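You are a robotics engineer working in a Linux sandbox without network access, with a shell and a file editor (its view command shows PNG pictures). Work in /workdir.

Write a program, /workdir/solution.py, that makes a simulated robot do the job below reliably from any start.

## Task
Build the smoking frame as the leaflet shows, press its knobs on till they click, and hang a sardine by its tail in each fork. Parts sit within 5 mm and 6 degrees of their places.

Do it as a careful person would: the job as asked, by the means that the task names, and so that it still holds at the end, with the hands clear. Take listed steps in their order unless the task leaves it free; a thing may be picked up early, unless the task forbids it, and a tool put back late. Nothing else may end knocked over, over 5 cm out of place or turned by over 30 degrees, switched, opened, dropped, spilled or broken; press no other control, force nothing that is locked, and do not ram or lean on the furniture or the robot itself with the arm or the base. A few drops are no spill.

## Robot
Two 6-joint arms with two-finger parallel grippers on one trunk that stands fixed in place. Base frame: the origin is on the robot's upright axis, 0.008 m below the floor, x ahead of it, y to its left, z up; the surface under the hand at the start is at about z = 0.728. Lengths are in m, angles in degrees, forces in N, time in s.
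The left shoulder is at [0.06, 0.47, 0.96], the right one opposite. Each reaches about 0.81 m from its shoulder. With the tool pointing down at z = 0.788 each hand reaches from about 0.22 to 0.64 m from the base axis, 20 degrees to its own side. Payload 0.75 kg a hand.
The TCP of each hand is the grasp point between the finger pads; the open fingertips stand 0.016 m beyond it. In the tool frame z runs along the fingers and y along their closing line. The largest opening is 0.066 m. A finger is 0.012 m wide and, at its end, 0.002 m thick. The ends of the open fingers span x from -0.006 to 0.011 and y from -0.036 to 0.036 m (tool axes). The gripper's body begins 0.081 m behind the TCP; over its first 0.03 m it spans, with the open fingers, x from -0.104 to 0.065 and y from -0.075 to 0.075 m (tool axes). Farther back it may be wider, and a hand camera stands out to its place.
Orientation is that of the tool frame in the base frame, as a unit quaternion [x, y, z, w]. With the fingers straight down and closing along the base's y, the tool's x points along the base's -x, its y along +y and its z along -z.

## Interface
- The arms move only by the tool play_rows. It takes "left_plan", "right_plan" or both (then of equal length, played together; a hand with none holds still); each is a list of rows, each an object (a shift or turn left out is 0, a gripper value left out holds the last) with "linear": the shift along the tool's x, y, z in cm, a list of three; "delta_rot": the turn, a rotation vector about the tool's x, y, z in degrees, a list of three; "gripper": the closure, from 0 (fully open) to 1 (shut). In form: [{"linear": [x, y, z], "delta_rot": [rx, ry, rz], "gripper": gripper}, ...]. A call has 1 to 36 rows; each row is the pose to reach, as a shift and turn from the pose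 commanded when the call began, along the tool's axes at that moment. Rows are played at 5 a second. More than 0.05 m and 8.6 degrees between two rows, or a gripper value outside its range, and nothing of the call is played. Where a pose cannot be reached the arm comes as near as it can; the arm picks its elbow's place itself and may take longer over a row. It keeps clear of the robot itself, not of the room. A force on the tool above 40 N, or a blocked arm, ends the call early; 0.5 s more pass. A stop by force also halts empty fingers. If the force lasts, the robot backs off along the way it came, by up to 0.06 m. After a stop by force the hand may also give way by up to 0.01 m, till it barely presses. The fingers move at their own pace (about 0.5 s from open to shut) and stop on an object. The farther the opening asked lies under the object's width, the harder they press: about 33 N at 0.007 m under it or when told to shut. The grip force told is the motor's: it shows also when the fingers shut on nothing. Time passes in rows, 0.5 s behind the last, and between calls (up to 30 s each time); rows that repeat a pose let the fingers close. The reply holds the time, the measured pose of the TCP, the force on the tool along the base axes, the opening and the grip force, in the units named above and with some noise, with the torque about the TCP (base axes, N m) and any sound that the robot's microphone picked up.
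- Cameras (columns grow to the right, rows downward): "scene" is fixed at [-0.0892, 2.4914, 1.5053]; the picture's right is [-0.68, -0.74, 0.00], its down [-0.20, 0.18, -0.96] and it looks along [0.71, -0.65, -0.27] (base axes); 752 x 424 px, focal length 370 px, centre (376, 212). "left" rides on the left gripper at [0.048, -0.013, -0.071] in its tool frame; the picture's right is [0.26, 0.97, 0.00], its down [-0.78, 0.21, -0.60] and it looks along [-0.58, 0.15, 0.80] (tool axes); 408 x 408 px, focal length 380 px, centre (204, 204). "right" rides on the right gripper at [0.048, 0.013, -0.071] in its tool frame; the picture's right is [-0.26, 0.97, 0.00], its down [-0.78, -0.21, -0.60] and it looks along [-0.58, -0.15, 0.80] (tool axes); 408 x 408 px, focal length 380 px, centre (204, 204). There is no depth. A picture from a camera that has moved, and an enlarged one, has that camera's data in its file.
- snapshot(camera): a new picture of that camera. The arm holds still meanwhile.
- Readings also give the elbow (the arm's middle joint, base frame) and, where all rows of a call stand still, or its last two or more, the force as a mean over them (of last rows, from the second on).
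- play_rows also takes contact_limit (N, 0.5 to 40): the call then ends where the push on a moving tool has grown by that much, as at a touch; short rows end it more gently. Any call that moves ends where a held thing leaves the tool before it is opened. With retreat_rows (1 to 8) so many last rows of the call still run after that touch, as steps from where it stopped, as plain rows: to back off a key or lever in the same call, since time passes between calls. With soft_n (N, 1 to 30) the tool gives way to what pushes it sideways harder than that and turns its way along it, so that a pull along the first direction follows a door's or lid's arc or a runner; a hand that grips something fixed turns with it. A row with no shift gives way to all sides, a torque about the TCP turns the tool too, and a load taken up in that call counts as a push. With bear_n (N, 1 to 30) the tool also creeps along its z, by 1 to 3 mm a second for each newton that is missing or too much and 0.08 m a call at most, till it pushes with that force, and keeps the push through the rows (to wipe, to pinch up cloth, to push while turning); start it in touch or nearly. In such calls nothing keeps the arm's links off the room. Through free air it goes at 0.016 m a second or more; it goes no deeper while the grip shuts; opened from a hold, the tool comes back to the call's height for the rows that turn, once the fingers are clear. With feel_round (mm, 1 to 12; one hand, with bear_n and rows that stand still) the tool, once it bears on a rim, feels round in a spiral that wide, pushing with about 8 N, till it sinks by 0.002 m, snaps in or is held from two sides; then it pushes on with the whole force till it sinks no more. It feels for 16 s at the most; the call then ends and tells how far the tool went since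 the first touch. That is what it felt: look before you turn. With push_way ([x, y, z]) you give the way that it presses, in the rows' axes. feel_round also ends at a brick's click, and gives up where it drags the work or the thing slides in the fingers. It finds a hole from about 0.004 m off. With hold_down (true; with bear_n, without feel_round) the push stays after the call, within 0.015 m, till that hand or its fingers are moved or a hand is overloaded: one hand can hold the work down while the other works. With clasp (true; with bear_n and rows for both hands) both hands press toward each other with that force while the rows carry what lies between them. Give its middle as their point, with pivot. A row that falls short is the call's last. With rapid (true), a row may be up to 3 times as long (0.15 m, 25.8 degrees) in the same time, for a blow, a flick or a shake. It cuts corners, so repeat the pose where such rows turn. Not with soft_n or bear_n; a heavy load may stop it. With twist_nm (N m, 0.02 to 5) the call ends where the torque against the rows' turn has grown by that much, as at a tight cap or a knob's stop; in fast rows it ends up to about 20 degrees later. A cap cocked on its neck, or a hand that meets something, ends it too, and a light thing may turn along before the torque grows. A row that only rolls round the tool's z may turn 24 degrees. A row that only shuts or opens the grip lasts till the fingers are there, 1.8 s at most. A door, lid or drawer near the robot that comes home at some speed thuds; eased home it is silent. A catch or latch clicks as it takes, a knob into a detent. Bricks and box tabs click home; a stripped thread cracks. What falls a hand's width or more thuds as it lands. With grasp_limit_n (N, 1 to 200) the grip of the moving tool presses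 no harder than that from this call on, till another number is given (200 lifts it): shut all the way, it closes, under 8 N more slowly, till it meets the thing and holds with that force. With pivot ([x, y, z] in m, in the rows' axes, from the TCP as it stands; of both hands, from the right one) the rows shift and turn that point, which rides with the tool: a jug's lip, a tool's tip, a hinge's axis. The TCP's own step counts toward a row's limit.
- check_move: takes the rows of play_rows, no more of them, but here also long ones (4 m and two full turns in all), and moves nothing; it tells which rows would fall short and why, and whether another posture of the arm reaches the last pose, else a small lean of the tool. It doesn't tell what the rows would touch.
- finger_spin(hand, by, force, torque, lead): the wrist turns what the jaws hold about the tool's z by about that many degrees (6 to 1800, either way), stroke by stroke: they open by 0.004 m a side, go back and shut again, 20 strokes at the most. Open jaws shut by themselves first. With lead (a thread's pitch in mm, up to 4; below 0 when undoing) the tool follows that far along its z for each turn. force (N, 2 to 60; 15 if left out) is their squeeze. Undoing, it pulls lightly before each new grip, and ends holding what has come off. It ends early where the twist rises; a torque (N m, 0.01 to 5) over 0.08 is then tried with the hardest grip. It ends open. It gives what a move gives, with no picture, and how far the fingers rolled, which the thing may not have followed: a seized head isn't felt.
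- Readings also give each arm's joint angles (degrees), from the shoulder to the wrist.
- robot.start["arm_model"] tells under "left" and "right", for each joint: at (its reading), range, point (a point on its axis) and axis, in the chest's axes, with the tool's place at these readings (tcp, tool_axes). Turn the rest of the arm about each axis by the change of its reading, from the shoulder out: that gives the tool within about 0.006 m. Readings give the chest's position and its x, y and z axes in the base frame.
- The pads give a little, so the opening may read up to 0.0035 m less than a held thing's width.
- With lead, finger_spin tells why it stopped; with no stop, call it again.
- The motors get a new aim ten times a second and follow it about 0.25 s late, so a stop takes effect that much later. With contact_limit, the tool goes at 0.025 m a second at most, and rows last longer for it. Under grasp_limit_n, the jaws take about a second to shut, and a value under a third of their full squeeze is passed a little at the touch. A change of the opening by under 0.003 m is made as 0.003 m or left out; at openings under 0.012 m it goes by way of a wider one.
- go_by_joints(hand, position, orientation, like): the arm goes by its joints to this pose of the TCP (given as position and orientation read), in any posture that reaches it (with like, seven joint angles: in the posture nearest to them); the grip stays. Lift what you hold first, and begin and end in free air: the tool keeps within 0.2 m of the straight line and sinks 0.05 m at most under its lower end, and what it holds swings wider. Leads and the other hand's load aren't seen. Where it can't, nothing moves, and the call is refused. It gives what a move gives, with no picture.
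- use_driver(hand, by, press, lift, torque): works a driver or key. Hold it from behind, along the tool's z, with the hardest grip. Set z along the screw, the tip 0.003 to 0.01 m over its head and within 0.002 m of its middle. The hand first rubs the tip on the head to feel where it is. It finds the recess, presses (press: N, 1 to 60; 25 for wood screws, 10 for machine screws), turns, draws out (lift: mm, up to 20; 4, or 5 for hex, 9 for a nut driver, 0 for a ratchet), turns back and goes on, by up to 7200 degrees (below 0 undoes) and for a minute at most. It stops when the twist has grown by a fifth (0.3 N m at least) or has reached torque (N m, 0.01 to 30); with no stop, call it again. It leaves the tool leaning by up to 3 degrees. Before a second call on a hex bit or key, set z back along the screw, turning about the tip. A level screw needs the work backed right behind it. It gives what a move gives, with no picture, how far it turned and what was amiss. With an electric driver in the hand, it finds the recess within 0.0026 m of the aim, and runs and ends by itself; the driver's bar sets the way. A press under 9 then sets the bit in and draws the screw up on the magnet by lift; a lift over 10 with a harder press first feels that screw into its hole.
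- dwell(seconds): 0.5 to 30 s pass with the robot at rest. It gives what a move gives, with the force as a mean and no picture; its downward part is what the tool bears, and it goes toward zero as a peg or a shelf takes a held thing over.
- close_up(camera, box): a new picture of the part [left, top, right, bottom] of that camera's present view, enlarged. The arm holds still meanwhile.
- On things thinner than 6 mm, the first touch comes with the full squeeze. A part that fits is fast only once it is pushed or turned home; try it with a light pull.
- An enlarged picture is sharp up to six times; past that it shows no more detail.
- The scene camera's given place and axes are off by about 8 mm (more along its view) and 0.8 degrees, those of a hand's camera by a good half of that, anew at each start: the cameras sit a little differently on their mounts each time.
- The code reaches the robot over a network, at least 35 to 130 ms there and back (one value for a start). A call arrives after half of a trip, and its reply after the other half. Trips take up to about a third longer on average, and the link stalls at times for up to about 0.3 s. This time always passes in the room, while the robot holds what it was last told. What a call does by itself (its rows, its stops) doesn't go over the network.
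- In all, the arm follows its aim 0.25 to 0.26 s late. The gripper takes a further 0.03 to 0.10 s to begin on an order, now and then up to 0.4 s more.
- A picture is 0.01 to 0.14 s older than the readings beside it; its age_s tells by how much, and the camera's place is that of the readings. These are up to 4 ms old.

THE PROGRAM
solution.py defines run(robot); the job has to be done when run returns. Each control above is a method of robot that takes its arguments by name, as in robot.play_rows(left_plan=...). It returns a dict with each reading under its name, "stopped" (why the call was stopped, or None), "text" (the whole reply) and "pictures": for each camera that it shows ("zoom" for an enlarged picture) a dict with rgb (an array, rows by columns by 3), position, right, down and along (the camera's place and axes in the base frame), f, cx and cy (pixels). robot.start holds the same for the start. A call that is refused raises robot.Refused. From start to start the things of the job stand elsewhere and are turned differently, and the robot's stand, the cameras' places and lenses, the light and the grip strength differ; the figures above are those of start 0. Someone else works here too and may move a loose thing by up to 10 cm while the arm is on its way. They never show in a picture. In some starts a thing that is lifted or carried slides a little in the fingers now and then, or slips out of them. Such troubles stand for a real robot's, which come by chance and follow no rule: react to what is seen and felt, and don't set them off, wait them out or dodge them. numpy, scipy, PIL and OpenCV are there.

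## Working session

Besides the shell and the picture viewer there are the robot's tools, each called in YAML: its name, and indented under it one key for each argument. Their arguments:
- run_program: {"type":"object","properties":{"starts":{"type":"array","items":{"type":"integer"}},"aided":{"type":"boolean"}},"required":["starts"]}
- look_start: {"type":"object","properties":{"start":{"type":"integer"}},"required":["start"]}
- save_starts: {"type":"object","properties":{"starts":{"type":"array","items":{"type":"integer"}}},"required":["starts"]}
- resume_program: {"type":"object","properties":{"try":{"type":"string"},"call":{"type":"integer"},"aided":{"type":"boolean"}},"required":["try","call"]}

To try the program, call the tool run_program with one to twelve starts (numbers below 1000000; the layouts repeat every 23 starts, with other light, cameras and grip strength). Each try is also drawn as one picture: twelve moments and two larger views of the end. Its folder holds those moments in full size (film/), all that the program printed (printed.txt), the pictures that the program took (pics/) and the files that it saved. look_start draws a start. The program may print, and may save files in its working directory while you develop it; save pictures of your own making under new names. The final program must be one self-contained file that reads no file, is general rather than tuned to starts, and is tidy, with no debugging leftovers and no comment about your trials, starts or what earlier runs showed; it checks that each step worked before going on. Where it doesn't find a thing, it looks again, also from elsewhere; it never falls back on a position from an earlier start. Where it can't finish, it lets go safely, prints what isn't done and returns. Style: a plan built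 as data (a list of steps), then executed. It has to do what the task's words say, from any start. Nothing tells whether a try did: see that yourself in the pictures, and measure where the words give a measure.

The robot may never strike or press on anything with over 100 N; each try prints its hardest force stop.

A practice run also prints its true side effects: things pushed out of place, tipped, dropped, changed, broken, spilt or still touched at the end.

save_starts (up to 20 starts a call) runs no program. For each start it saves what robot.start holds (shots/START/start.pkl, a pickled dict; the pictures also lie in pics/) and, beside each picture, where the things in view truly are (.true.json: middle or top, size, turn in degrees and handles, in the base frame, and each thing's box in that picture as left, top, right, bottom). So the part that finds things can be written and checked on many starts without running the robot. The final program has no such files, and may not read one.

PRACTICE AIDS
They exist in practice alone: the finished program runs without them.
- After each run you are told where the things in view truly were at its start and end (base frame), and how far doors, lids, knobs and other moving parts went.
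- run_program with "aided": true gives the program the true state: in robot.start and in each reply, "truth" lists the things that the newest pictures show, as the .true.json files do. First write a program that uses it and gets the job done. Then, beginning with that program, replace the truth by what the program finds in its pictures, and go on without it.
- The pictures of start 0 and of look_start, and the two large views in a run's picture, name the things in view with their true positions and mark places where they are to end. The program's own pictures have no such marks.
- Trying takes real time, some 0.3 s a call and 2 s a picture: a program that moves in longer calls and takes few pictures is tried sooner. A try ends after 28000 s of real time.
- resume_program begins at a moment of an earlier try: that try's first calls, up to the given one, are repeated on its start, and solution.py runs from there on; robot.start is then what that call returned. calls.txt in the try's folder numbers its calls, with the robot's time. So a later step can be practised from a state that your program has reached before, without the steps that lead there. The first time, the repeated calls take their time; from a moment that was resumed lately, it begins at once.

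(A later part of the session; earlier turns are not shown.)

```bash
cd /workdir && wc -l src/*.py && cat src/j_work.py
```

```text
   198 src/a_geom.py
   372 src/b_vision.py
   321 src/c_parts.py
   381 src/d_arm.py
   184 src/e_room.py
   340 src/f_survey.py
   229 src/g_eyes.py
   267 src/h_steps.py
   351 src/i_plan.py
   418 src/j_work.py
  3061 total


# ---------------------------------------------------------------------------
# Doing the steps
# ---------------------------------------------------------------------------

class Job:
    TRIES = 14
    LOOKS = (0.5, 0), (0.44, 0.3), (0.36, 0.8)   # for each look, the score that counts as seen and how much wider it is

    def __init__(self, robot):
        self.eyes = Finder(robot)
        self.room = self.eyes.room
        self.planner = Planner(self.room)
        self.frame = Frame()
        self.lost = []
        self.errand, self.fumbles = None, 0   # the choice by which the held thing was taken, and how often it was offered up

    def reach(self, choice):
        """Bring the fingers to a thing, after a last look at it; returns the tool's pose there."""
        arm, thing, grip = choice.arm, choice.thing, choice.grip
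        self.eyes.park(self.room.other(arm))
        self.eyes.travel(arm, choice.pick.postures[0])
        built_in = thing in self.frame.whole()
        start, local = (inv(thing.pose) @ arm.kin.forward(q) for q in choice.pick.postures[:2])
        fit = self.eyes.measure([arm.snapshot()], thing, pose((thing.pose @ local)[:3, 3]), (3, 3, 0.7, 0, 0, 1.5), keep=built_in)
        if norm(fit.x[:3]) > (10 if built_in else 7) * MM:
            raise Lost(thing) if built_in or fit.score < 0.6 else Trouble("it lies elsewhere")
        tool = arm.kin.within_reach(fit.pose @ local)
        near, arm.way_out = between(tool, fit.pose @ start, 1 / 3), [fit.pose @ start]
        arm.line(near, grip=grip.opening)
        arm.settle(near, frame=tool[:3, :3])
        arm.line(tool, step=0.005)
        arm.settle(tool, (1.5, 1, 1), (1.5, 1.5, 1.5), frame=tool[:3, :3], tries=2)
        if (held_up := (arm.tool - tool)[2, 3]) > 2.8 * MM:
            tool = shifted(tool, (held_up + 0.5 * MM) * EZ)
            arm.line(tool, free=False)
        return tool

    def gather(self, arm, grip, tool):
        """Narrow the fingers on a sardine by stages, while their tips come down to where it lies."""
        widths = np.linspace(grip.opening, grip.width + 5 * MM, 4)
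        for wider, width in zip(widths, [*widths[1:], widths[-1]]):
            sink = min(self.room.headroom(tool, wider), self.room.headroom(tool, width), 12 * MM) + (-MM if wider > width else MM)
            arm.line(shifted(tool, -sink * EZ), grip=width, free=False, grasp_limit_n=SARDINE.squeeze)

    def slide(self, choice, parts):
        """Draw some joined parts over the table."""
        arm, grip = choice.arm, choice.grip
        print('  slide', arm.side, choice.thing.kind.name, round(choice.cost, 1), (grip.tool[:3, 3] / MM).round(), np.arcsin(grip.tool[2, :2]) / DEG, (choice.pick.postures[1] / DEG).round(), 'call', self.eyes.robot.n)  # DEBUG
        tool = self.reach(choice)
        if choice.thing.kind is SARDINE:
            self.gather(arm, grip, tool)
        self.lost.append(parts[0])
        arm.shut(choice.thing.kind.squeeze)
        before = arm.tool
        if arm.width > 0.4 * grip.width - MM:
            arm.haul([before @ T for T in choice.pick.way])
        change = flat_pose(*arm.tool[:2, 3], 0, yaw_of(arm.tool @ inv(before))) @ flat_pose(*-before[:2, 3], 0, 0)
        for part in parts:
            part.pose = change @ part.pose
        print('  slid', parts[0].pose[:3, 3], yaw_of(parts[0].pose) / DEG)  # DEBUG
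        arm.way_out = [arm.tool @ BACK_OFF]
        arm.open(grip.opening)
        arm.withdraw()

    def stirred(self, thing):
        """What may move when a thing is pushed."""
        return [board for board in self.room.all(BOARD) if norm(board.middle - thing.middle) < 0.3] + [thing]

    def push(self, choice, force):
        """Move a thing over the table with the fingertips, which bear down with this force meanwhile."""
        arm, thing = choice.arm, choice.thing
        print('  slide PUSH', arm.side, thing.kind.name, round(choice.cost, 1), (choice.grip.tool[:3, 3] / MM).round(), (choice.pick.postures[1] / DEG).round(), 'call', self.eyes.robot.n)  # DEBUG
        tool = self.reach(choice)
        self.lost += self.stirred(thing)
        arm.stroke([tool @ T for T in choice.pick.way], FINGERTIP, force)
        thing.pose = shifted(thing.pose, (arm.tool - tool)[:3, 3] * (1, 1, 0))
        arm.way_out = [shifted(arm.tool, 0.05 * EZ)]
        arm.withdraw()

    def draw(self, choice):
        """Slide a loose thing as planned, or as a closer look at it suggests."""
        if self.eyes.inspect(choice.thing) < 0.42:
            raise Lost(choice.thing)
        choice = self.planner.draw_nearer([choice.thing]) or choice
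        if choice.grip.width:
            self.slide(choice, [choice.thing])
        else:
            self.push(choice, 4)

    def tidy(self, step):
        """Push back a board that a sardine took along."""
        if step.tries < 5 and (choice := cheapest(map(self.planner.shove, self.room.all(BOARD)))):
            self.push(choice, 0)
        else:
            step.done = True

    def take(self, choice):
        """Grip a thing and lift it."""
        arm, thing = choice.arm, choice.thing
        tool = self.reach(choice)
        arm.held, thing.grip, self.errand, self.fumbles = thing, choice.grip, choice, 0
        arm.shut(thing.kind.squeeze)
        arm.check_hold()
        arm.line(*lifted(tool))
        arm.way_out = []

    def rake(self, thing):
        """Draw a thing nearer with a post, and put the post back; False if that can't be done."""
        choice = self.planner.rake(thing)
        if choice:
            arm = choice.arm
            print('  slide RAKE', arm.side, thing.kind.name, round(choice.cost, 1), [T[:3, 3].round(3) for T in choice.put.way], 'call', self.eyes.robot.n)  # DEBUG
            self.take(choice)
            self.eyes.travel(arm, choice.put.postures[0])
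            self.lost += self.stirred(thing)
            arm.line(*choice.put.way, step=0.005, free=False)
            self.set_down(arm, choice.pick)
        return bool(choice)

    def clear(self, step):
        """Lay aside a thing that bars the base's way, or that the posts would bar the way to."""
        if arm := self.room.holder():
            self.set_down(arm, self.planner.aside(self.errand, self.frame) or self.errand.pick)
        things = self.planner.hemmed_in(self.frame) if step.tries < 11 else []
        remote = [thing for thing in things if thing.kind is TROUGH or self.room.remoteness(thing.home[:3, 3]) > 0.765]
        holds = (cheapest(self.planner.holds(thing)) for thing in things)
        if hold := next((hold for hold in holds if hold and self.planner.aside(hold, self.frame)), None):
            self.take(hold)
        elif drag := self.planner.draw_nearer(remote):
            self.draw(drag)
        elif not any(map(self.rake, remote)):
            step.done = True

    def loose(self, kind):
        return [thing for thing in self.room.all(kind) if thing not in self.frame.whole()]

    def awkward(self, steps, choice):
        """Whether the frame should stand elsewhere for these steps, while it can still be slid."""
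        if steps[0].kind is POST:
            return self.frame.end_on()
        if steps[0].kind is BAR and not self.frame.faces_away():
            return not choice or choice.cost > 6
        return not self.frame.parts(SARDINE) and not all(any(cost < 6.5 for cost, _, _ in self.planner.puts(step)) for step in steps)

    def fetch(self, step):
        """Take up a thing for the step or, where the hands don't reach, slide it or the frame nearer."""
        planner, frame = self.planner, self.frame
        steps = [other for other in frame.steps if other.kind is step.kind and not other.thing]
        things = self.loose(step.kind)
        if not things:
            self.eyes.complete()
            raise Missing(f"no {step.kind.name} was at hand")
        things = [thing for thing in things if step.beside(thing)] or things
        pairs = planner.match(steps, things)
        handiest, _, choice = next((pair for pair in pairs if pair[2] or pair[0].urgent()), pairs[0])
        step.x, handiest.x = handiest.x, step.x
        if step.tries < 5 and self.awkward(steps, choice) and (drag := planner.bring_round(frame)):
            self.slide(drag, frame.whole())
            return
        if not choice:
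            choice = planner.roundabout(step, [thing for _, thing, _ in pairs], math.inf)
        elif choice.put.cost > 4 + 2 * step.tries:
            choice = planner.roundabout(step, [choice.thing], choice.put.cost - 2) or choice
        if choice:
            self.take(choice)
        elif drag := planner.draw_nearer(things):
            self.draw(drag)
        elif not frame.parts(SARDINE) and (drag := planner.bring_round(frame, self.loose(KNOB))):
            self.lost += self.loose(KNOB)
            self.slide(drag, frame.whole())
        else:
            raise Trouble("no hand can bring it")

    def compare(self, watcher, step, thing, expected, sigma):
        """Measure a thing against its place; expected() tells its likely pose and the frame of sigma."""
        used = []
        for least, widening in self.LOOKS:
            spots = [spot + widening * (spot - spot.mean(0)) for spot in step.spots(thing)]
            pictures = self.eyes.photograph(watcher, [thing] + step.mates(), spots, step.rises, used)
            measure = functools.partial(self.eyes.measure, pictures, least=least)
            used += pictures
            try:
                step.sight_place(measure)
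                thing.pose, frame = expected()
                return measure(thing, frame, sigma)
            except Lost as lost:
                missing = lost.thing
        raise Lost(missing)

    def observe(self, arm, step):
        """Let the other hand's camera find how the held thing stands to its place."""
        arm.check_hold()
        thing = arm.held
        thing.pose = arm.tool @ inv(thing.grip.tool)
        self.compare(self.room.other(arm), step, thing, lambda: (thing.pose, arm.tool @ offset(z=10)), step.slip)
        thing.grip = thing.grip._replace(tool=inv(thing.pose) @ arm.tool)

    @staticmethod
    def feel_toward(arm, start, end):
        """Go on in short stages; False if something stands in the way."""
        stages = math.ceil(gap(start, end)[0] / 0.011)
        for k in range(stages):
            goal = between(start, end, (k + 1) / stages)
            arm.line(goal, step=0.0025, free=False)
            lag = (goal - arm.tool)[:3, 3] @ unit((end - start)[:3, 3])
            print('   lag', round(lag / MM, 1), ((goal - arm.tool)[:3, 3] / MM).round(1), arm.force)  # DEBUG
            if lag > 5 * MM:
                return False
        return True

    def put(self, arm, step, option):
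        """Bring the held thing into its place."""
        thing, way = arm.held, option.way
        tools = functools.partial(step.tools, thing=thing)
        self.eyes.travel(arm, option.postures[0])
        arm.bound_for = option.postures
        self.observe(arm, step)
        if np.any(vec(*gap(arm.tool, tools(way.path)[0])) > (15 * MM, 10 * DEG)):
            raise Trouble("it has shifted in the hand")
        entry = tools(way.entry)
        if entry:
            for tool in entry + tools(way.core)[:1]:
                arm.line(tool)
                arm.way_out.insert(0, tool)
            self.observe(arm, step)
        for _ in range(4):
            hover, gate, end = tools(way.core)
            distance, angle = gap(arm.tool, hover)
            print('  hover off', round(distance / MM, 1), round(angle / DEG, 1))  # DEBUG
            if distance < 8 * MM and angle < 6 * DEG:
                arm.way_out = [gate, hover] + entry[::-1]
                arm.line(hover, gate, step=0.004)
                arm.settle(gate, step.slack, step.twist_slack, apply(inv(thing.grip.tool), vec(*step.tip) * MM), step.place()[:3, :3])
                if self.feel_toward(arm, gate, end):
                    self.observe(arm, step)
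                    miss = norm(thing.point(*step.tip) - apply(step.place() @ way.core[-1], vec(*step.tip) * MM))
                    print('  end off', round(miss / MM, 1), vec(*gap(arm.tool, tools(way.core)[-1])) / (MM, DEG))  # DEBUG
                    if miss < 6 * MM:
                        break
                arm.line(gate, free=False)
            arm.line(hover)
            arm.way_out = entry[::-1]
            self.observe(arm, step)
        else:
            raise Trouble("it does not go in")
        if way.close:
            arm.line(*tools(way.close), step=0.003, turn=2 * DEG, free=False)

    def let_go(self, arm):
        thing = arm.held
        thing.pose = arm.tool @ inv(thing.grip.tool)
        arm.open(thing.grip.opening)
        arm.held, arm.bound_for, arm.way_out = None, [], [arm.tool @ BACK_OFF]
        arm.withdraw()

    def set_down(self, arm, option):
        """Lay the held thing on the mat."""
        tool = option.way @ arm.held.grip.tool
        self.eyes.travel(arm, option.postures[-1])
        arm.way_out = lifted(tool)
        arm.line(lifted(tool)[0], shifted(tool, 11 * MM * EZ))
        self.feel_toward(arm, shifted(tool, 11 * MM * EZ), shifted(tool, MM * EZ))
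        self.let_go(arm)

    def confirm(self, step):
        """Look whether a thing that was let go sits in its place."""
        thing = step.thing

        def expected():
            seat = step.seat(thing)
            return seat, pose(apply(seat, vec(*step.tip) * MM), step.place()[:3, :3])
        try:
            miss = self.compare(step.watcher, step, thing, expected, step.play).x[:6] / np.repeat((MM, DEG), 3)
        except Lost as lost:
            if lost.thing is not thing:
                raise
            self.eyes.relocate(thing)
            step.thing = None
            raise Trouble("it has fallen") from None
        print('  sits', miss.round(1))  # DEBUG
        if np.any(np.abs(miss) > step.allowed):
            step.thing = None
            raise Trouble("it sits askew")
        if step.kind is SARDINE and miss[1] < -5:
            if step.redone < 2 and self.hang_deeper(step):
                return
            thing.pose = step.seat(thing)
        step.done = True

    def hang_deeper(self, step):
        """Grip a sardine that hangs far out on its fork again and carry it inward; False if the hand can't."""
        arm, sardine = self.room.other(step.watcher), step.thing
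        step.redone += 1
        option, tool = self.planner.putting(arm, step)(sardine.grip), sardine.pose @ sardine.grip.tool
        approach = option and self.planner.rate(arm, [tool @ BACK_OFF, tool], sardine.grip.opening, self.room.gauge(without=[sardine]))
        if approach:
            tool = self.reach(Choice(0, arm, sardine, sardine.grip, approach))
            arm.held = sardine
            with contextlib.suppress(Trouble):
                arm.shut(SARDINE.squeeze)
                arm.line(shifted(tool, 2 * MM * EZ), *step.tools(option.way.close, sardine), step=0.003, free=False)
            self.let_go(arm)
        return bool(approach)

    def attempt(self, step):
        """Take up a thing for the step and put it in its place or, if that hand can't, hand it over."""
        if not self.room.holder():
            self.fetch(step)
        arm = self.room.holder()
        if not arm:
            return
        thing = arm.held
        self.eyes.park(self.room.other(arm))
        option = self.errand.put and self.planner.putting(arm, step)(thing.grip)
        print('  put', step.x, arm.side, option and (round(option.cost, 1), (option.postures[-2] / DEG).round()), 'call', self.eyes.robot.n)  # DEBUG
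        self.fumbles += 1
        if option and self.fumbles % 3:
            self.put(arm, step, option)
            step.thing, step.watcher = thing, self.room.other(arm)
            self.let_go(arm)
            self.frame.reopen(Review)
        else:
            relay = self.planner.relay(step, [self.errand._replace(grip=thing.grip)])
            self.set_down(arm, relay[1] if relay else self.errand.pick)

    def bring(self, step):
        if not step.thing:
            self.attempt(step)
        if step.thing:
            self.confirm(step)

    def press(self, step):
        """Press a knob on with the fingertips till it clicks; one that has clicked before may still be fast."""
        choice = self.planner.pressing(self.frame.part(KNOB, step.x))
        arm, point = choice.arm, apply(inv(choice.grip.tool), (KNOB_HEIGHT + 6) * MM * EZ)
        print('  press', arm.side, round(choice.cost, 1), (choice.pick.postures[1] / DEG).round())  # DEBUG
        above = self.reach(choice)
        arm.way_out.insert(0, above)
        touching = shifted(above, -8 * MM * EZ)
        arm.line(touching, step=0.003, free=False)
        step.force = arm.press(touching, point, step.force + 9 if step.force else 60) or step.force
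        arm.withdraw()
        if not step.force:
            raise Trouble("it did not click")
        step.done = True

    def review(self, step):
        """Have each sardine looked at once more, since hanging one may upset another."""
        self.frame.reopen(HangSardine)
        step.done = True

    def recover(self, step):
        """Draw the hands back into free air, and find again what has moved or fallen, unless it may have fallen into its place."""
        for arm in self.room.arms:
            arm.bound_for = []
            if (thing := arm.held) and not arm.holds():
                self.let_go(arm)
                if step.beside(thing):
                    step.thing, step.watcher = thing, self.room.other(arm)
                else:
                    self.lost.append(thing)
            arm.withdraw()
        while self.lost:
            thing = self.lost[0]
            if thing in self.frame.whole():
                group = self.frame.group([self.frame.base] + self.frame.parts(TROUGH))
                group.members = self.frame.whole()
                self.eyes.relocate(group)
                self.frame.move(group.pose, group.members)
            elif not any(arm.held is thing for arm in self.room.arms):
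                self.eyes.relocate(thing)
            self.lost = [other for other in self.lost if other is not thing]

    def build(self):
        self.frame.base = self.eyes.survey()
        while self.frame.open_steps():
            step = self.frame.open_steps()[0]
            if step.tries >= self.TRIES:
                raise Trouble(f"{step} keeps failing")
            self.planner.whim = 0.7 * max(step.tries - 1, 0)
            step.tries += 0.5
            print(step, 'try', step.tries, 'call', self.eyes.robot.n)  # DEBUG
            try:
                self.recover(step)
                getattr(self, step.action)(step)
            except Trouble as trouble:
                print(f"{step}: {trouble}")
                step.tries += self.TRIES / 3 if isinstance(trouble, Missing) else 0.5
                if isinstance(trouble, Lost):
                    self.lost.append(trouble.thing.members[0])
            if step.done:
                step.tries = 0
            if not self.room.holder() and any([arm.hear("pop") for arm in self.room.arms]):
                print("A knob has come loose")
                self.frame.reopen(SetKnob, PressKnob)

    def clear_hands(self):
        """Put back what is still held, and take both hands away."""
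        for arm in sorted(self.room.arms, key=lambda arm: bool(arm.held)):
            with contextlib.suppress(Trouble):
                arm.withdraw()
                if arm.held:
                    self.set_down(arm, self.errand.pick)
            with contextlib.suppress(Trouble):
                self.eyes.park(arm)


def run(robot):
    job = Job(robot)
    try:
        job.build()
    except Trouble as trouble:
        print(f"Giving up: {trouble}")
    job.clear_hands()
    for step in job.frame.open_steps():
        print(f"Not done: {step}")
```

```bash
cd /workdir && cat src/i_plan.py
```

```text
# ---------------------------------------------------------------------------
# Choosing the arm, the grip and the way for a step
# ---------------------------------------------------------------------------

Option = collections.namedtuple("Option", "cost postures way")
Choice = collections.namedtuple("Choice", "cost arm thing grip pick put", defaults=[None])
BACK_OFF = offset(z=-60)
HOVER = 8 * MM * EZ


def cheapest(options):
    return min(filter(None, options), key=lambda option: option.cost, default=None)


def lifted(tool):
    """The tool's poses that lift a thing clear."""
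    return [shifted(tool, 0.025 * EZ), shifted(tool @ BACK_OFF, 0.025 * EZ)]


class Planner:
    FOOTING = 0.17   # how far from its middle the base rubs on the mat

    def __init__(self, room):
        self.room, self.rng = room, np.random.default_rng(2)
        self.whim = 0   # chance added to costs, so that a step that failed is tried in another way

    @staticmethod
    def strain(arm, q, margin):
        """How ill a posture suits fine work."""
        return ((20 * DEG / q[4]) ** 6 + (32 * DEG / (q[2] - arm.kin.crank)) ** 4
                + (2 * margin / arm.kin.slack(q)) ** 2 + 2 * (not arm.steady(q)))

    def rate(self, arm, tools, opening, gauge, way=None, margin=4 * DEG):
        """The best postures that take the tool through these poses, or None."""
        options = []
        for q in arm.kin.solutions(tools[0], margin):
            run = [q]
            for T in tools[1:]:
                q = arm.kin.nearest(T, q, margin)
                if q is None or np.abs(q - run[-1]).max() > 50 * DEG or q[4] * run[0][4] < 0:
                    break
                run.append(q)
            else:
                options.append(Option(max(self.strain(arm, q, margin) for q in run) + 0.1 * (q[3] ** 2 + q[5] ** 2), run, way))
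        best = cheapest(options)
        if best is None or best.cost > 15:
            return None
        balls = np.vstack([self.room.balls(arm, q, opening) for q in best.postures])
        swelling = (gauge(balls) / balls[:, 3]).min()
        if swelling < 0.15:
            return None
        return best._replace(cost=best.cost + 5 * max(1 - swelling, 0) ** 2 + self.whim * self.rng.random())

    def lift(self, arm, where, grip, gauge):
        """How the arm takes a thing up from this pose with a grip, or lays it down there; None if it can't."""
        tool = where @ grip.tool
        if tool[2, 2] > -0.45 or abs(tool[2, 1]) > 0.7:
            return None
        option = self.rate(arm, [tool @ BACK_OFF, tool] + lifted(tool), grip.opening, gauge, where)
        return option and option._replace(cost=option.cost + grip.cost + 6 * tool[2, 1] ** 2)

    def picks(self, arm, thing):
        """For each grip with which the arm can take the thing up, how."""
        gauge, options = self.room.gauge(without=[thing]), []
        for roll, (k, grip) in itertools.product(thing.rolls, enumerate(thing.kind.grips)):
            if abs(roll * grip.tool[0, 1]) < 1 and (option := self.lift(arm, thing.pose @ spin(EX, roll), grip, gauge)):
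                options.append((k, option._replace(cost=option.cost + abs(roll) / 5)))
        return dict(sorted(options, key=lambda pair: -pair[1].cost))

    def putting(self, arm, step):
        """A function that tells how the arm can put a thing in its place with a grip, if it can."""
        place, gauge, known = step.place(), self.room.gauge(without=[arm.held, step.thing]), {}

        def best(grip):
            options = []
            for way in (way for way in step.ways if way.facing * (way.core[0][1] @ grip.tool[:, 2]) >= 0):
                tools = [place @ T @ grip.tool for T in way.path]
                key = (tools[0].round(4) + 0.0).tobytes()
                if key not in known:
                    known[key] = self.rate(arm, tools + [tools[-1] @ BACK_OFF], grip.opening, gauge)
                if known[key]:
                    options.append(known[key]._replace(cost=known[key].cost + way.cost, way=way))
            return cheapest(options)
        return lambda grip: best(grip) if grip.cost < MAKESHIFT else None

    def table(self, steps, things):
        """For each step and each thing, the best choice or None."""
        choices = [[[] for _ in things] for _ in steps]
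        for arm in self.room.arms:
            picks = [self.picks(arm, thing) for thing in things]
            for step, row in zip(steps, choices):
                putting = self.putting(arm, step)
                puts = {k: putting(step.kind.grips[k]) for k in set().union(*picks)}
                for thing, options, cell in zip(things, picks, row):
                    cell += [Choice(pick.cost + puts[k].cost, arm, thing, step.kind.grips[k], pick, puts[k])
                             for k, pick in options.items() if puts[k]]
        return [[cheapest(cell) for cell in row] for row in choices]

    def match(self, steps, things):
        """Share the things out among the steps; for each step, its thing and the choice, if there is one."""
        table = self.table(steps[:len(things)], things)
        costs = [[choice.cost if choice else 100 + 20 * step.urgent() for choice in row] for step, row in zip(steps, table)]
        _, order = optimize.linear_sum_assignment(costs)
        return [(step, things[k], row[k]) for step, row, k in zip(steps, table, order)]

    def puts(self, step):
        """The cost, the arm and the grip of each way to put a thing in its place, the best one first."""
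        return sorted(((put.cost + grip.cost, arm, grip) for arm in self.room.arms
                       for grip, put in zip(step.kind.grips, map(self.putting(arm, step), step.kind.grips)) if put),
                      key=lambda way: way[0])

    def pressing(self, knob):
        """How to bring shut fingers over a knob."""
        gauge, choices = self.room.gauge(), []
        for arm, grip in itertools.product(self.room.arms, knob_presses()):
            option = self.rate(arm, [knob.pose @ grip.tool @ BACK_OFF, knob.pose @ grip.tool], 0, gauge)
            if option:
                choices.append(Choice(option.cost + grip.cost, arm, knob, grip, option))
        if not choices:
            raise Trouble("no hand reaches the knob")
        return cheapest(choices)

    def holds(self, thing):
        """Each way in which a hand can take the thing up."""
        return [Choice(pick.cost, arm, thing, thing.kind.grips[k], pick) for arm in self.room.arms for k, pick in self.picks(arm, thing).items()]

    def roundabout(self, step, things, limit):
        """How to take up one of the things so that it can be handed over for the step, or None."""
        for thing in things:
            if (holds := self.holds(thing)) and (relay := self.relay(step, holds, limit)):
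                return relay[0]
        return None

    def hemmed_in(self, frame):
        """The things that lie in the base's way, or that no hand will take up once the posts stand."""
        things = self.room.things
        self.room.things = things + [Thing(POST, step.place()) for step in frame.steps if step.kind is POST]
        found = [thing for thing in things if thing.kind in (TROUGH, KNOB, SARDINE)
                 and (self.in_lane(frame, thing) or all(hold.cost > MAKESHIFT for hold in self.holds(thing)))]
        self.room.things = things
        return found

    def in_lane(self, frame, thing, where=None):
        """Whether this is a trough that lies where a base that stands end on and far off has to be swung round."""
        x, y, _ = np.abs(apply(inv(frame.base.pose), thing.balls(where)[:, :3])).T
        far_off = self.room.remoteness(frame.base.pose[:3, 3]) > 0.615
        return thing.kind is TROUGH and frame.end_on() and far_off and np.any((x < 0.45) & (y < 0.28))

    def bite(self, sardine, grip, tool):
        """How far the worse fingertip reaches below the place where its pad would touch the sardine, mm."""
        x, across = grip.tool[0, 3] / MM, tool[:3, 1] @ sardine.pose[:3, 1:3] * (1, FLATNESS)
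        touch = girth(x) * unit(across) * (1, FLATNESS)
        return min(sardine.point(x, *side * touch)[2] - apply(tool, [(edge * MM, side * grip.width / 2, 16 * MM) for edge in (-2, 8)])[:, 2].min()
                   for side in (1, -1)) / MM

    def handles(self, thing):
        """Each grip by which a thing can be drawn, with how the thing is moved by the fingers' shutting."""
        if thing.kind is not SARDINE:
            return [(grip, np.eye(4)) for grip in thing.kind.handles]
        level, found = thing.level, []
        for grip in SARDINE.handles:
            tool = shifted(level @ grip.tool, grip.tool[0, 3] * thing.pose[2, 0] * EZ)
            bite = self.bite(thing, grip, shifted(tool, -min(self.room.headroom(tool, grip.width + 5 * MM), 0) * EZ))
            if bite > -2:
                tool = shifted(tool, max(2 * MM - self.room.headroom(tool, grip.opening), 0) * EZ)
                skew = math.atan(-grip.tool[0, 1] / grip.tool[1, 1])
                found.append((grip._replace(tool=inv(thing.pose) @ tool, cost=grip.cost + max(3 - bite, 0) ** 2 / 2),
                              turned(level, EZ * skew, thing.point(55 * np.sign(grip.tool[0, 3]), 0, 0)) @ inv(thing.pose)))
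        return found

    def tracks(self, thing, ignored, start, point=0 * EZ):
        """The ways, as poses a centimetre apart, on which a thing slides when this point of it is drawn."""
        blocks = self.room.blocks([thing] + ignored)
        rim = thing.kind.shape.outline(apply(inv(thing.pose), 9 * EZ))[0][::12]
        rim = np.vstack([rim, apply(inv(thing.pose), apply(thing.pose, rim) * (1, 1, 0) + (self.room.table + 4 * MM) * EZ)])
        least = np.minimum(distances(blocks, apply(thing.pose, rim)) - MM, 8 * MM)
        for heading in SPINS:
            track, pull = [start], 0.01 * heading[:3, 0]
            while len(track) < 18:
                across = np.cross(EZ, track[-1][:3, :3] @ point)
                turn = across @ pull / (across @ across + self.FOOTING ** 2) if thing.kind is BASE else 0
                where = shifted(turned(track[-1], EZ * turn, apply(track[-1], point)), pull)
                points = apply(where, rim)
                if np.any(distances(blocks, points) < least) or distances(self.room.mat, points).max() > 0:
                    break
                track = track + [where]
                if len(track) > 3 and len(track) % 2 == 0:
                    yield track

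    def shifts(self, thing, ignored, longest):
        """By how much a thing can be slid in a straight line."""
        shifts = ((track[-1] - track[0])[:3, 3] for track in self.tracks(thing, ignored, thing.pose))
        return [shift for shift in shifts if norm(shift) < longest]

    def drag(self, parts, fault, pushed=()):
        """How to slide some joined parts so that the fault of the first one's pose gets much smaller, or None.

        The pushed things may lie in the way. A sardine is held clear of the boards' edges meanwhile,
        and is tipped over at the end if it doesn't lie flat.
        """
        thing, best, tracks = parts[0], None, {}
        rise = (self.room.table + 0.03 - thing.pose[2, 3]) * EZ * (thing.kind is SARDINE)
        ignored = self.room.all(BOARD) if thing.kind is SARDINE else [*parts, *pushed]
        endings = [[spin(EX, way * angle) for angle in (10, 20, 30)] for way in (1, -1)] if abs((thing.pose - thing.level)[2, 1]) > 0.5 else [[]]
        rate = functools.partial(self.rate, margin=1.5 * DEG)
        for part, arm in itertools.product(parts, self.room.arms):
            gauge, free = self.room.gauge(without=[part]), self.room.gauge(without=parts)
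            for grip, swing in self.handles(part) if part is thing or part.kind is POST else ():
                tool = part.pose @ grip.tool
                start = tool[2, 2] < -0.4 and rate(arm, [tool @ BACK_OFF, tool], grip.opening, gauge)
                if not start:
                    continue
                local = inv(swing @ thing.pose) @ tool
                point = apply(local, vec(2.5, 0, 9) * MM).round(2) * (thing.kind is BASE)
                key = (*point, *swing[:2].round(3).ravel())
                if key not in tracks:
                    tracks[key] = sorted(((fault(track[-1]) + len(track) / 5, track) for track in self.tracks(thing, ignored, swing @ thing.pose, point)
                                          if fault(track[-1]) < fault(thing.level) - 3), key=lambda pair: pair[0])
                for (cost, track), ending in itertools.product(tracks[key], endings):
                    if best and cost + grip.cost + start.cost > best.cost:
                        break
                    tools = [shifted(where @ local, rise) for where in track + [track[-1] @ T for T in ending]]
                    option = rate(arm, [tool @ BACK_OFF, tool] + tools[2:-1:2] + [tools[-1], tools[-1] @ BACK_OFF], grip.opening, free)
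                    cost += grip.cost + max(start.cost, option.cost) if option else math.inf
                    if cost < (best.cost if best else math.inf):
                        best = Choice(cost, arm, part, grip, option._replace(way=[inv(tool) @ T for T in tools]))
        return best

    def hook(self, sardine):
        """How shut fingertips bear on the far slope of a sardine that lies across their way and draw it nearer, or None."""
        arm = min(self.room.arms, key=lambda arm: norm(arm.kin.shoulder - sardine.middle))
        out, across = unit((sardine.middle - arm.kin.shoulder) * (1, 1, 0)), sardine.level[:3, 1]
        pull, hinge = -unit(out + across * np.sign(across @ out)), np.cross(EZ, out)
        shifts = [shift for shift in self.shifts(sardine, self.room.all(BOARD), 0.08) if unit(shift) @ pull > 0.87]
        if abs(across @ out) < 0.65 or not shifts:
            return None
        shift, gauge, choices = max(shifts, key=pull.dot), self.room.gauge(without=[sardine]), []
        for x, slope, lean in itertools.product((-50, -20, 10, 30), (10, 17, 24, 31, 38), (35, 42, 45, 47)):
            skin = np.array([sardine.point(x, *T[:2, 0] * (1, FLATNESS) * girth(x)) for T in SPINS + list(SPINS @ spin(EZ, 10))])
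            touch = skin[np.argmax(skin @ rot(hinge * slope * DEG) @ EZ)]
            tool = pose(touch + HOVER, axes_zy(rot(-hinge * lean * DEG) @ -EZ, hinge)) @ pose(-FINGERTIP)
            way = [shifted(turned(tool, hinge * share * 14 * DEG, touch + HOVER), share * shift - HOVER) for share in np.linspace(0, 1, 8)]
            tools = [turned(tool, hinge * 9 * DEG, touch) @ BACK_OFF, tool, way[-1], shifted(way[-1], 0.05 * EZ)]
            if option := self.rate(arm, tools, 0, gauge, [inv(tool) @ T for T in way], 0.1 * DEG):
                cost = option.cost + 4 + abs(x + 20) / 20 + (24 / slope) ** 2
                choices.append(Choice(cost, arm, sardine, Grip(inv(sardine.pose) @ tool, 0, 0, 0), option))
        return cheapest(choices)

    def rake(self, thing):
        """How a hand takes up a post and with its foot draws nearer a thing that lies beyond the fingers' reach, or None."""
        room, choices = self.room, []
        beneath = [board for board in room.all(BOARD) if any(map(board.covers, thing.balls()[:, :3]))]
        shifts = self.shifts(thing, beneath, 0.12) + self.shifts(thing, room.all(BOARD) + room.all(SARDINE), 0.04)
        shifts = [shift for shift in shifts if thing.kind is TROUGH or abs(unit(shift) @ thing.level[:3, 1]) > 0.69]
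        shift = min([0 * EZ] + shifts, key=lambda shift: room.remoteness(thing.middle + shift))
        if not shift.any() or room.remoteness(thing.middle) < 0.7:
            return None
        start = (thing.point(45 * np.sign(shift @ thing.pose[:3, 0]), 0, 12) if thing.kind is TROUGH
                 else thing.point(-20, 0, 0) - 0.05 * unit(shift))
        start[2], shift = room.table + 12 * MM, shift + 0.02 * unit(shift)
        for post in room.all(POST):
            gauge, free = room.gauge(without=[post]), room.gauge(without=[post, thing])
            holds = {(hold.arm, *hold.grip.tool[2].round(3)): hold for hold in sorted(self.holds(post), key=lambda hold: -hold.cost)}
            for hold, lean, turn in itertools.product(holds.values(), (25, 35, 45), SPINS):
                hinge = unit(np.cross(start - hold.arm.kin.shoulder, EZ))
                tool = pose(start, rot(hinge * lean * DEG)) @ turn @ hold.grip.tool
                tools = [shifted(tool, by) for by in (0.06 * EZ, 0 * EZ, shift, shift + 0.06 * EZ)]
                if self.rate(hold.arm, tools[:2], hold.grip.width, gauge) and (option := self.rate(hold.arm, tools, hold.grip.width, free, tools)):
                    choices.append(hold._replace(cost=hold.cost + option.cost + lean / 10, put=option))
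        return cheapest(choices)

    def shove(self, board):
        """How open fingertips push a board back toward its first place, or None if it is near enough or they can't."""
        choices, gauge, astray = [], self.room.gauge(), apply(inv(board.pose), board.home[:3, 3]) / MM
        for grip, arm in itertools.product(BOARD.handles if norm(astray) > 32 else (), self.room.arms):
            inward = -unit(grip.tool[:3, 3] * (1, 1, 0)).round()
            tool, distance = board.pose @ grip.tool, astray @ inward
            way = [board.pose @ offset(*inward * by) @ grip.tool for by in np.linspace(0, distance + 10, 8)]
            if distance > 15 and self.rate(arm, [tool @ BACK_OFF, tool], grip.opening, gauge):
                option = self.rate(arm, [tool @ BACK_OFF] + way, grip.opening, self.room.gauge(without=[board]), [inv(tool) @ T for T in way])
                choices.append(option and Choice(option.cost + grip.cost - distance, arm, board, grip, option))
        return cheapest(choices)

    def draw_nearer(self, things):
        """How to slide one of these things to where a hand can take it up well, or None; the nearest that none can comes first."""
        room, shoulders = self.room, [arm.kin.shoulder for arm in self.room.arms]
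        marks = vec((-70, 0, 0), (30, 0, 0), (-20, 30, 0), (-20, -30, 0)) * MM
        for thing in sorted(things, key=lambda thing: (bool(self.holds(thing)), cdist([thing.middle], shoulders).min())):
            tools = np.array([grip.tool for grip in thing.kind.grips if (thing.level @ grip.tool)[2, 2] < -0.8]).reshape(-1, 4, 4)
            wrists = tools[:, :3, 3] - tools[:, :3, 2] * room.arms[0].kin.hand
            blocks = room.blocks([thing] + room.all(BOARD))

            def fault(where):
                astride = any(len({board.covers(mark) for mark in apply(where, marks)}) > 1 for board in room.all(BOARD))
                return (200 * max(cdist(apply(where, wrists), shoulders).min(initial=1) - 0.55, 0)
                        + 100 * max(0.03 - distances(blocks, apply(where, marks)).min(), 0)
                        + 6 * astride + 6 * (gap(where, thing.pose)[0] < 0.025))
            if choice := cheapest([self.drag([thing], fault), thing.kind is SARDINE and not self.holds(thing) and self.hook(thing)]):
                return choice
        return None

    def bring_round(self, frame, pushed=()):
        """How to slide the frame to lie across the way ahead: near, but with room to reach through it to forks that face away."""
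        base = frame.base
        x, across = (0.55, EY) if frame.faces_away() else (0.44, -EY)

        def fault(where):
            shift, swing = where[:2, 3] - (x, base.pose[1, 3]), (where[:3, 0] - across) * SOCKET_X * MM
            return 280 * norm([shift[0], 0.35 * shift[1], swing[0], 0.5 * swing[1]])
        return self.drag(frame.whole(), fault, pushed)

    def landings(self, thing):
        """Poses in which the thing can be laid on the mat, or turned round on its rest; the nearer ones first."""
        room, rng, chart = self.room, np.random.default_rng(3), Chart((0.1, -1.1), (1.1, 1.1), 0.005)
        free = np.minimum(chart.distances(room.blocks([thing]), room.table + 0.01), -chart.distances(room.mat, room.table))
        spots = rng.uniform((0.25, -0.7, 0), (0.75, 0.7, 2 * math.pi), (60000, 3))
        found = [rest.pose @ offset(z=REST_HEIGHT) @ spin(EZ, 180) for rest in room.all(REST) if thing.kind is BAR]
        for rest in thing.kind.rests[:2]:
            x, y, _, radius = thing.balls(rest).T
            balls = (spots[:, :1] + 1j * spots[:, 1:2]) + (x + 1j * y) * np.exp(1j * spots[:, 2:])
            fits = spots[(chart.at(free, np.dstack([balls.real, balls.imag])) - radius).min(1) > 0.015]
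            _, unlike = np.unique((fits / (0.03, 0.04, 20 * DEG)).round(), axis=0, return_index=True)
            found += [flat_pose(x, y, room.table, yaw) @ rest for x, y, yaw in fits[unlike]]
        return sorted(found, key=lambda where: norm(where[:2, 3] - (0.3, 0)) + 0.15 * rng.random())

    def aside(self, hold, frame):
        """How a thing is laid down near the robot with this hold, or None."""
        gauge, wheres = self.room.gauge(without=[hold.thing]), self.landings(hold.thing)
        options = (self.lift(hold.arm, where, hold.grip, gauge) for where in wheres if not self.in_lane(frame, hold.thing, where))
        return next((option for option in options if option and option.cost < hold.grip.cost + 3), None)

    def relay(self, step, holds, limit=math.inf):
        """The best of these holds on a thing and how to lay it down, for a hand to put it in its place at less than the limit; or None."""
        thing, found = holds[0].thing, []
        gauge = self.room.gauge(without=[thing])
        onward = [way for way in self.puts(step) if way[0] < limit]
        holds = sorted(holds, key=lambda hold: hold.cost)
        for where in self.landings(thing) if onward else []:
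            ups = ((cost, self.lift(arm, where, grip, gauge)) for cost, arm, grip in onward)
            up = next((2 * cost + option.cost for cost, option in ups if option), None)
            for hold in holds if up else []:
                turn = min(step.kind.turns, key=lambda T: (where @ T @ hold.grip.tool)[2, 2])
                down = self.lift(hold.arm, where @ turn, hold.grip, gauge)
                if down:
                    found.append((hold.cost + down.cost + up, hold, down))
                    break
            if len(found) >= 25:
                break
        return min(found, key=lambda way: way[0])[1:] if found else None
```

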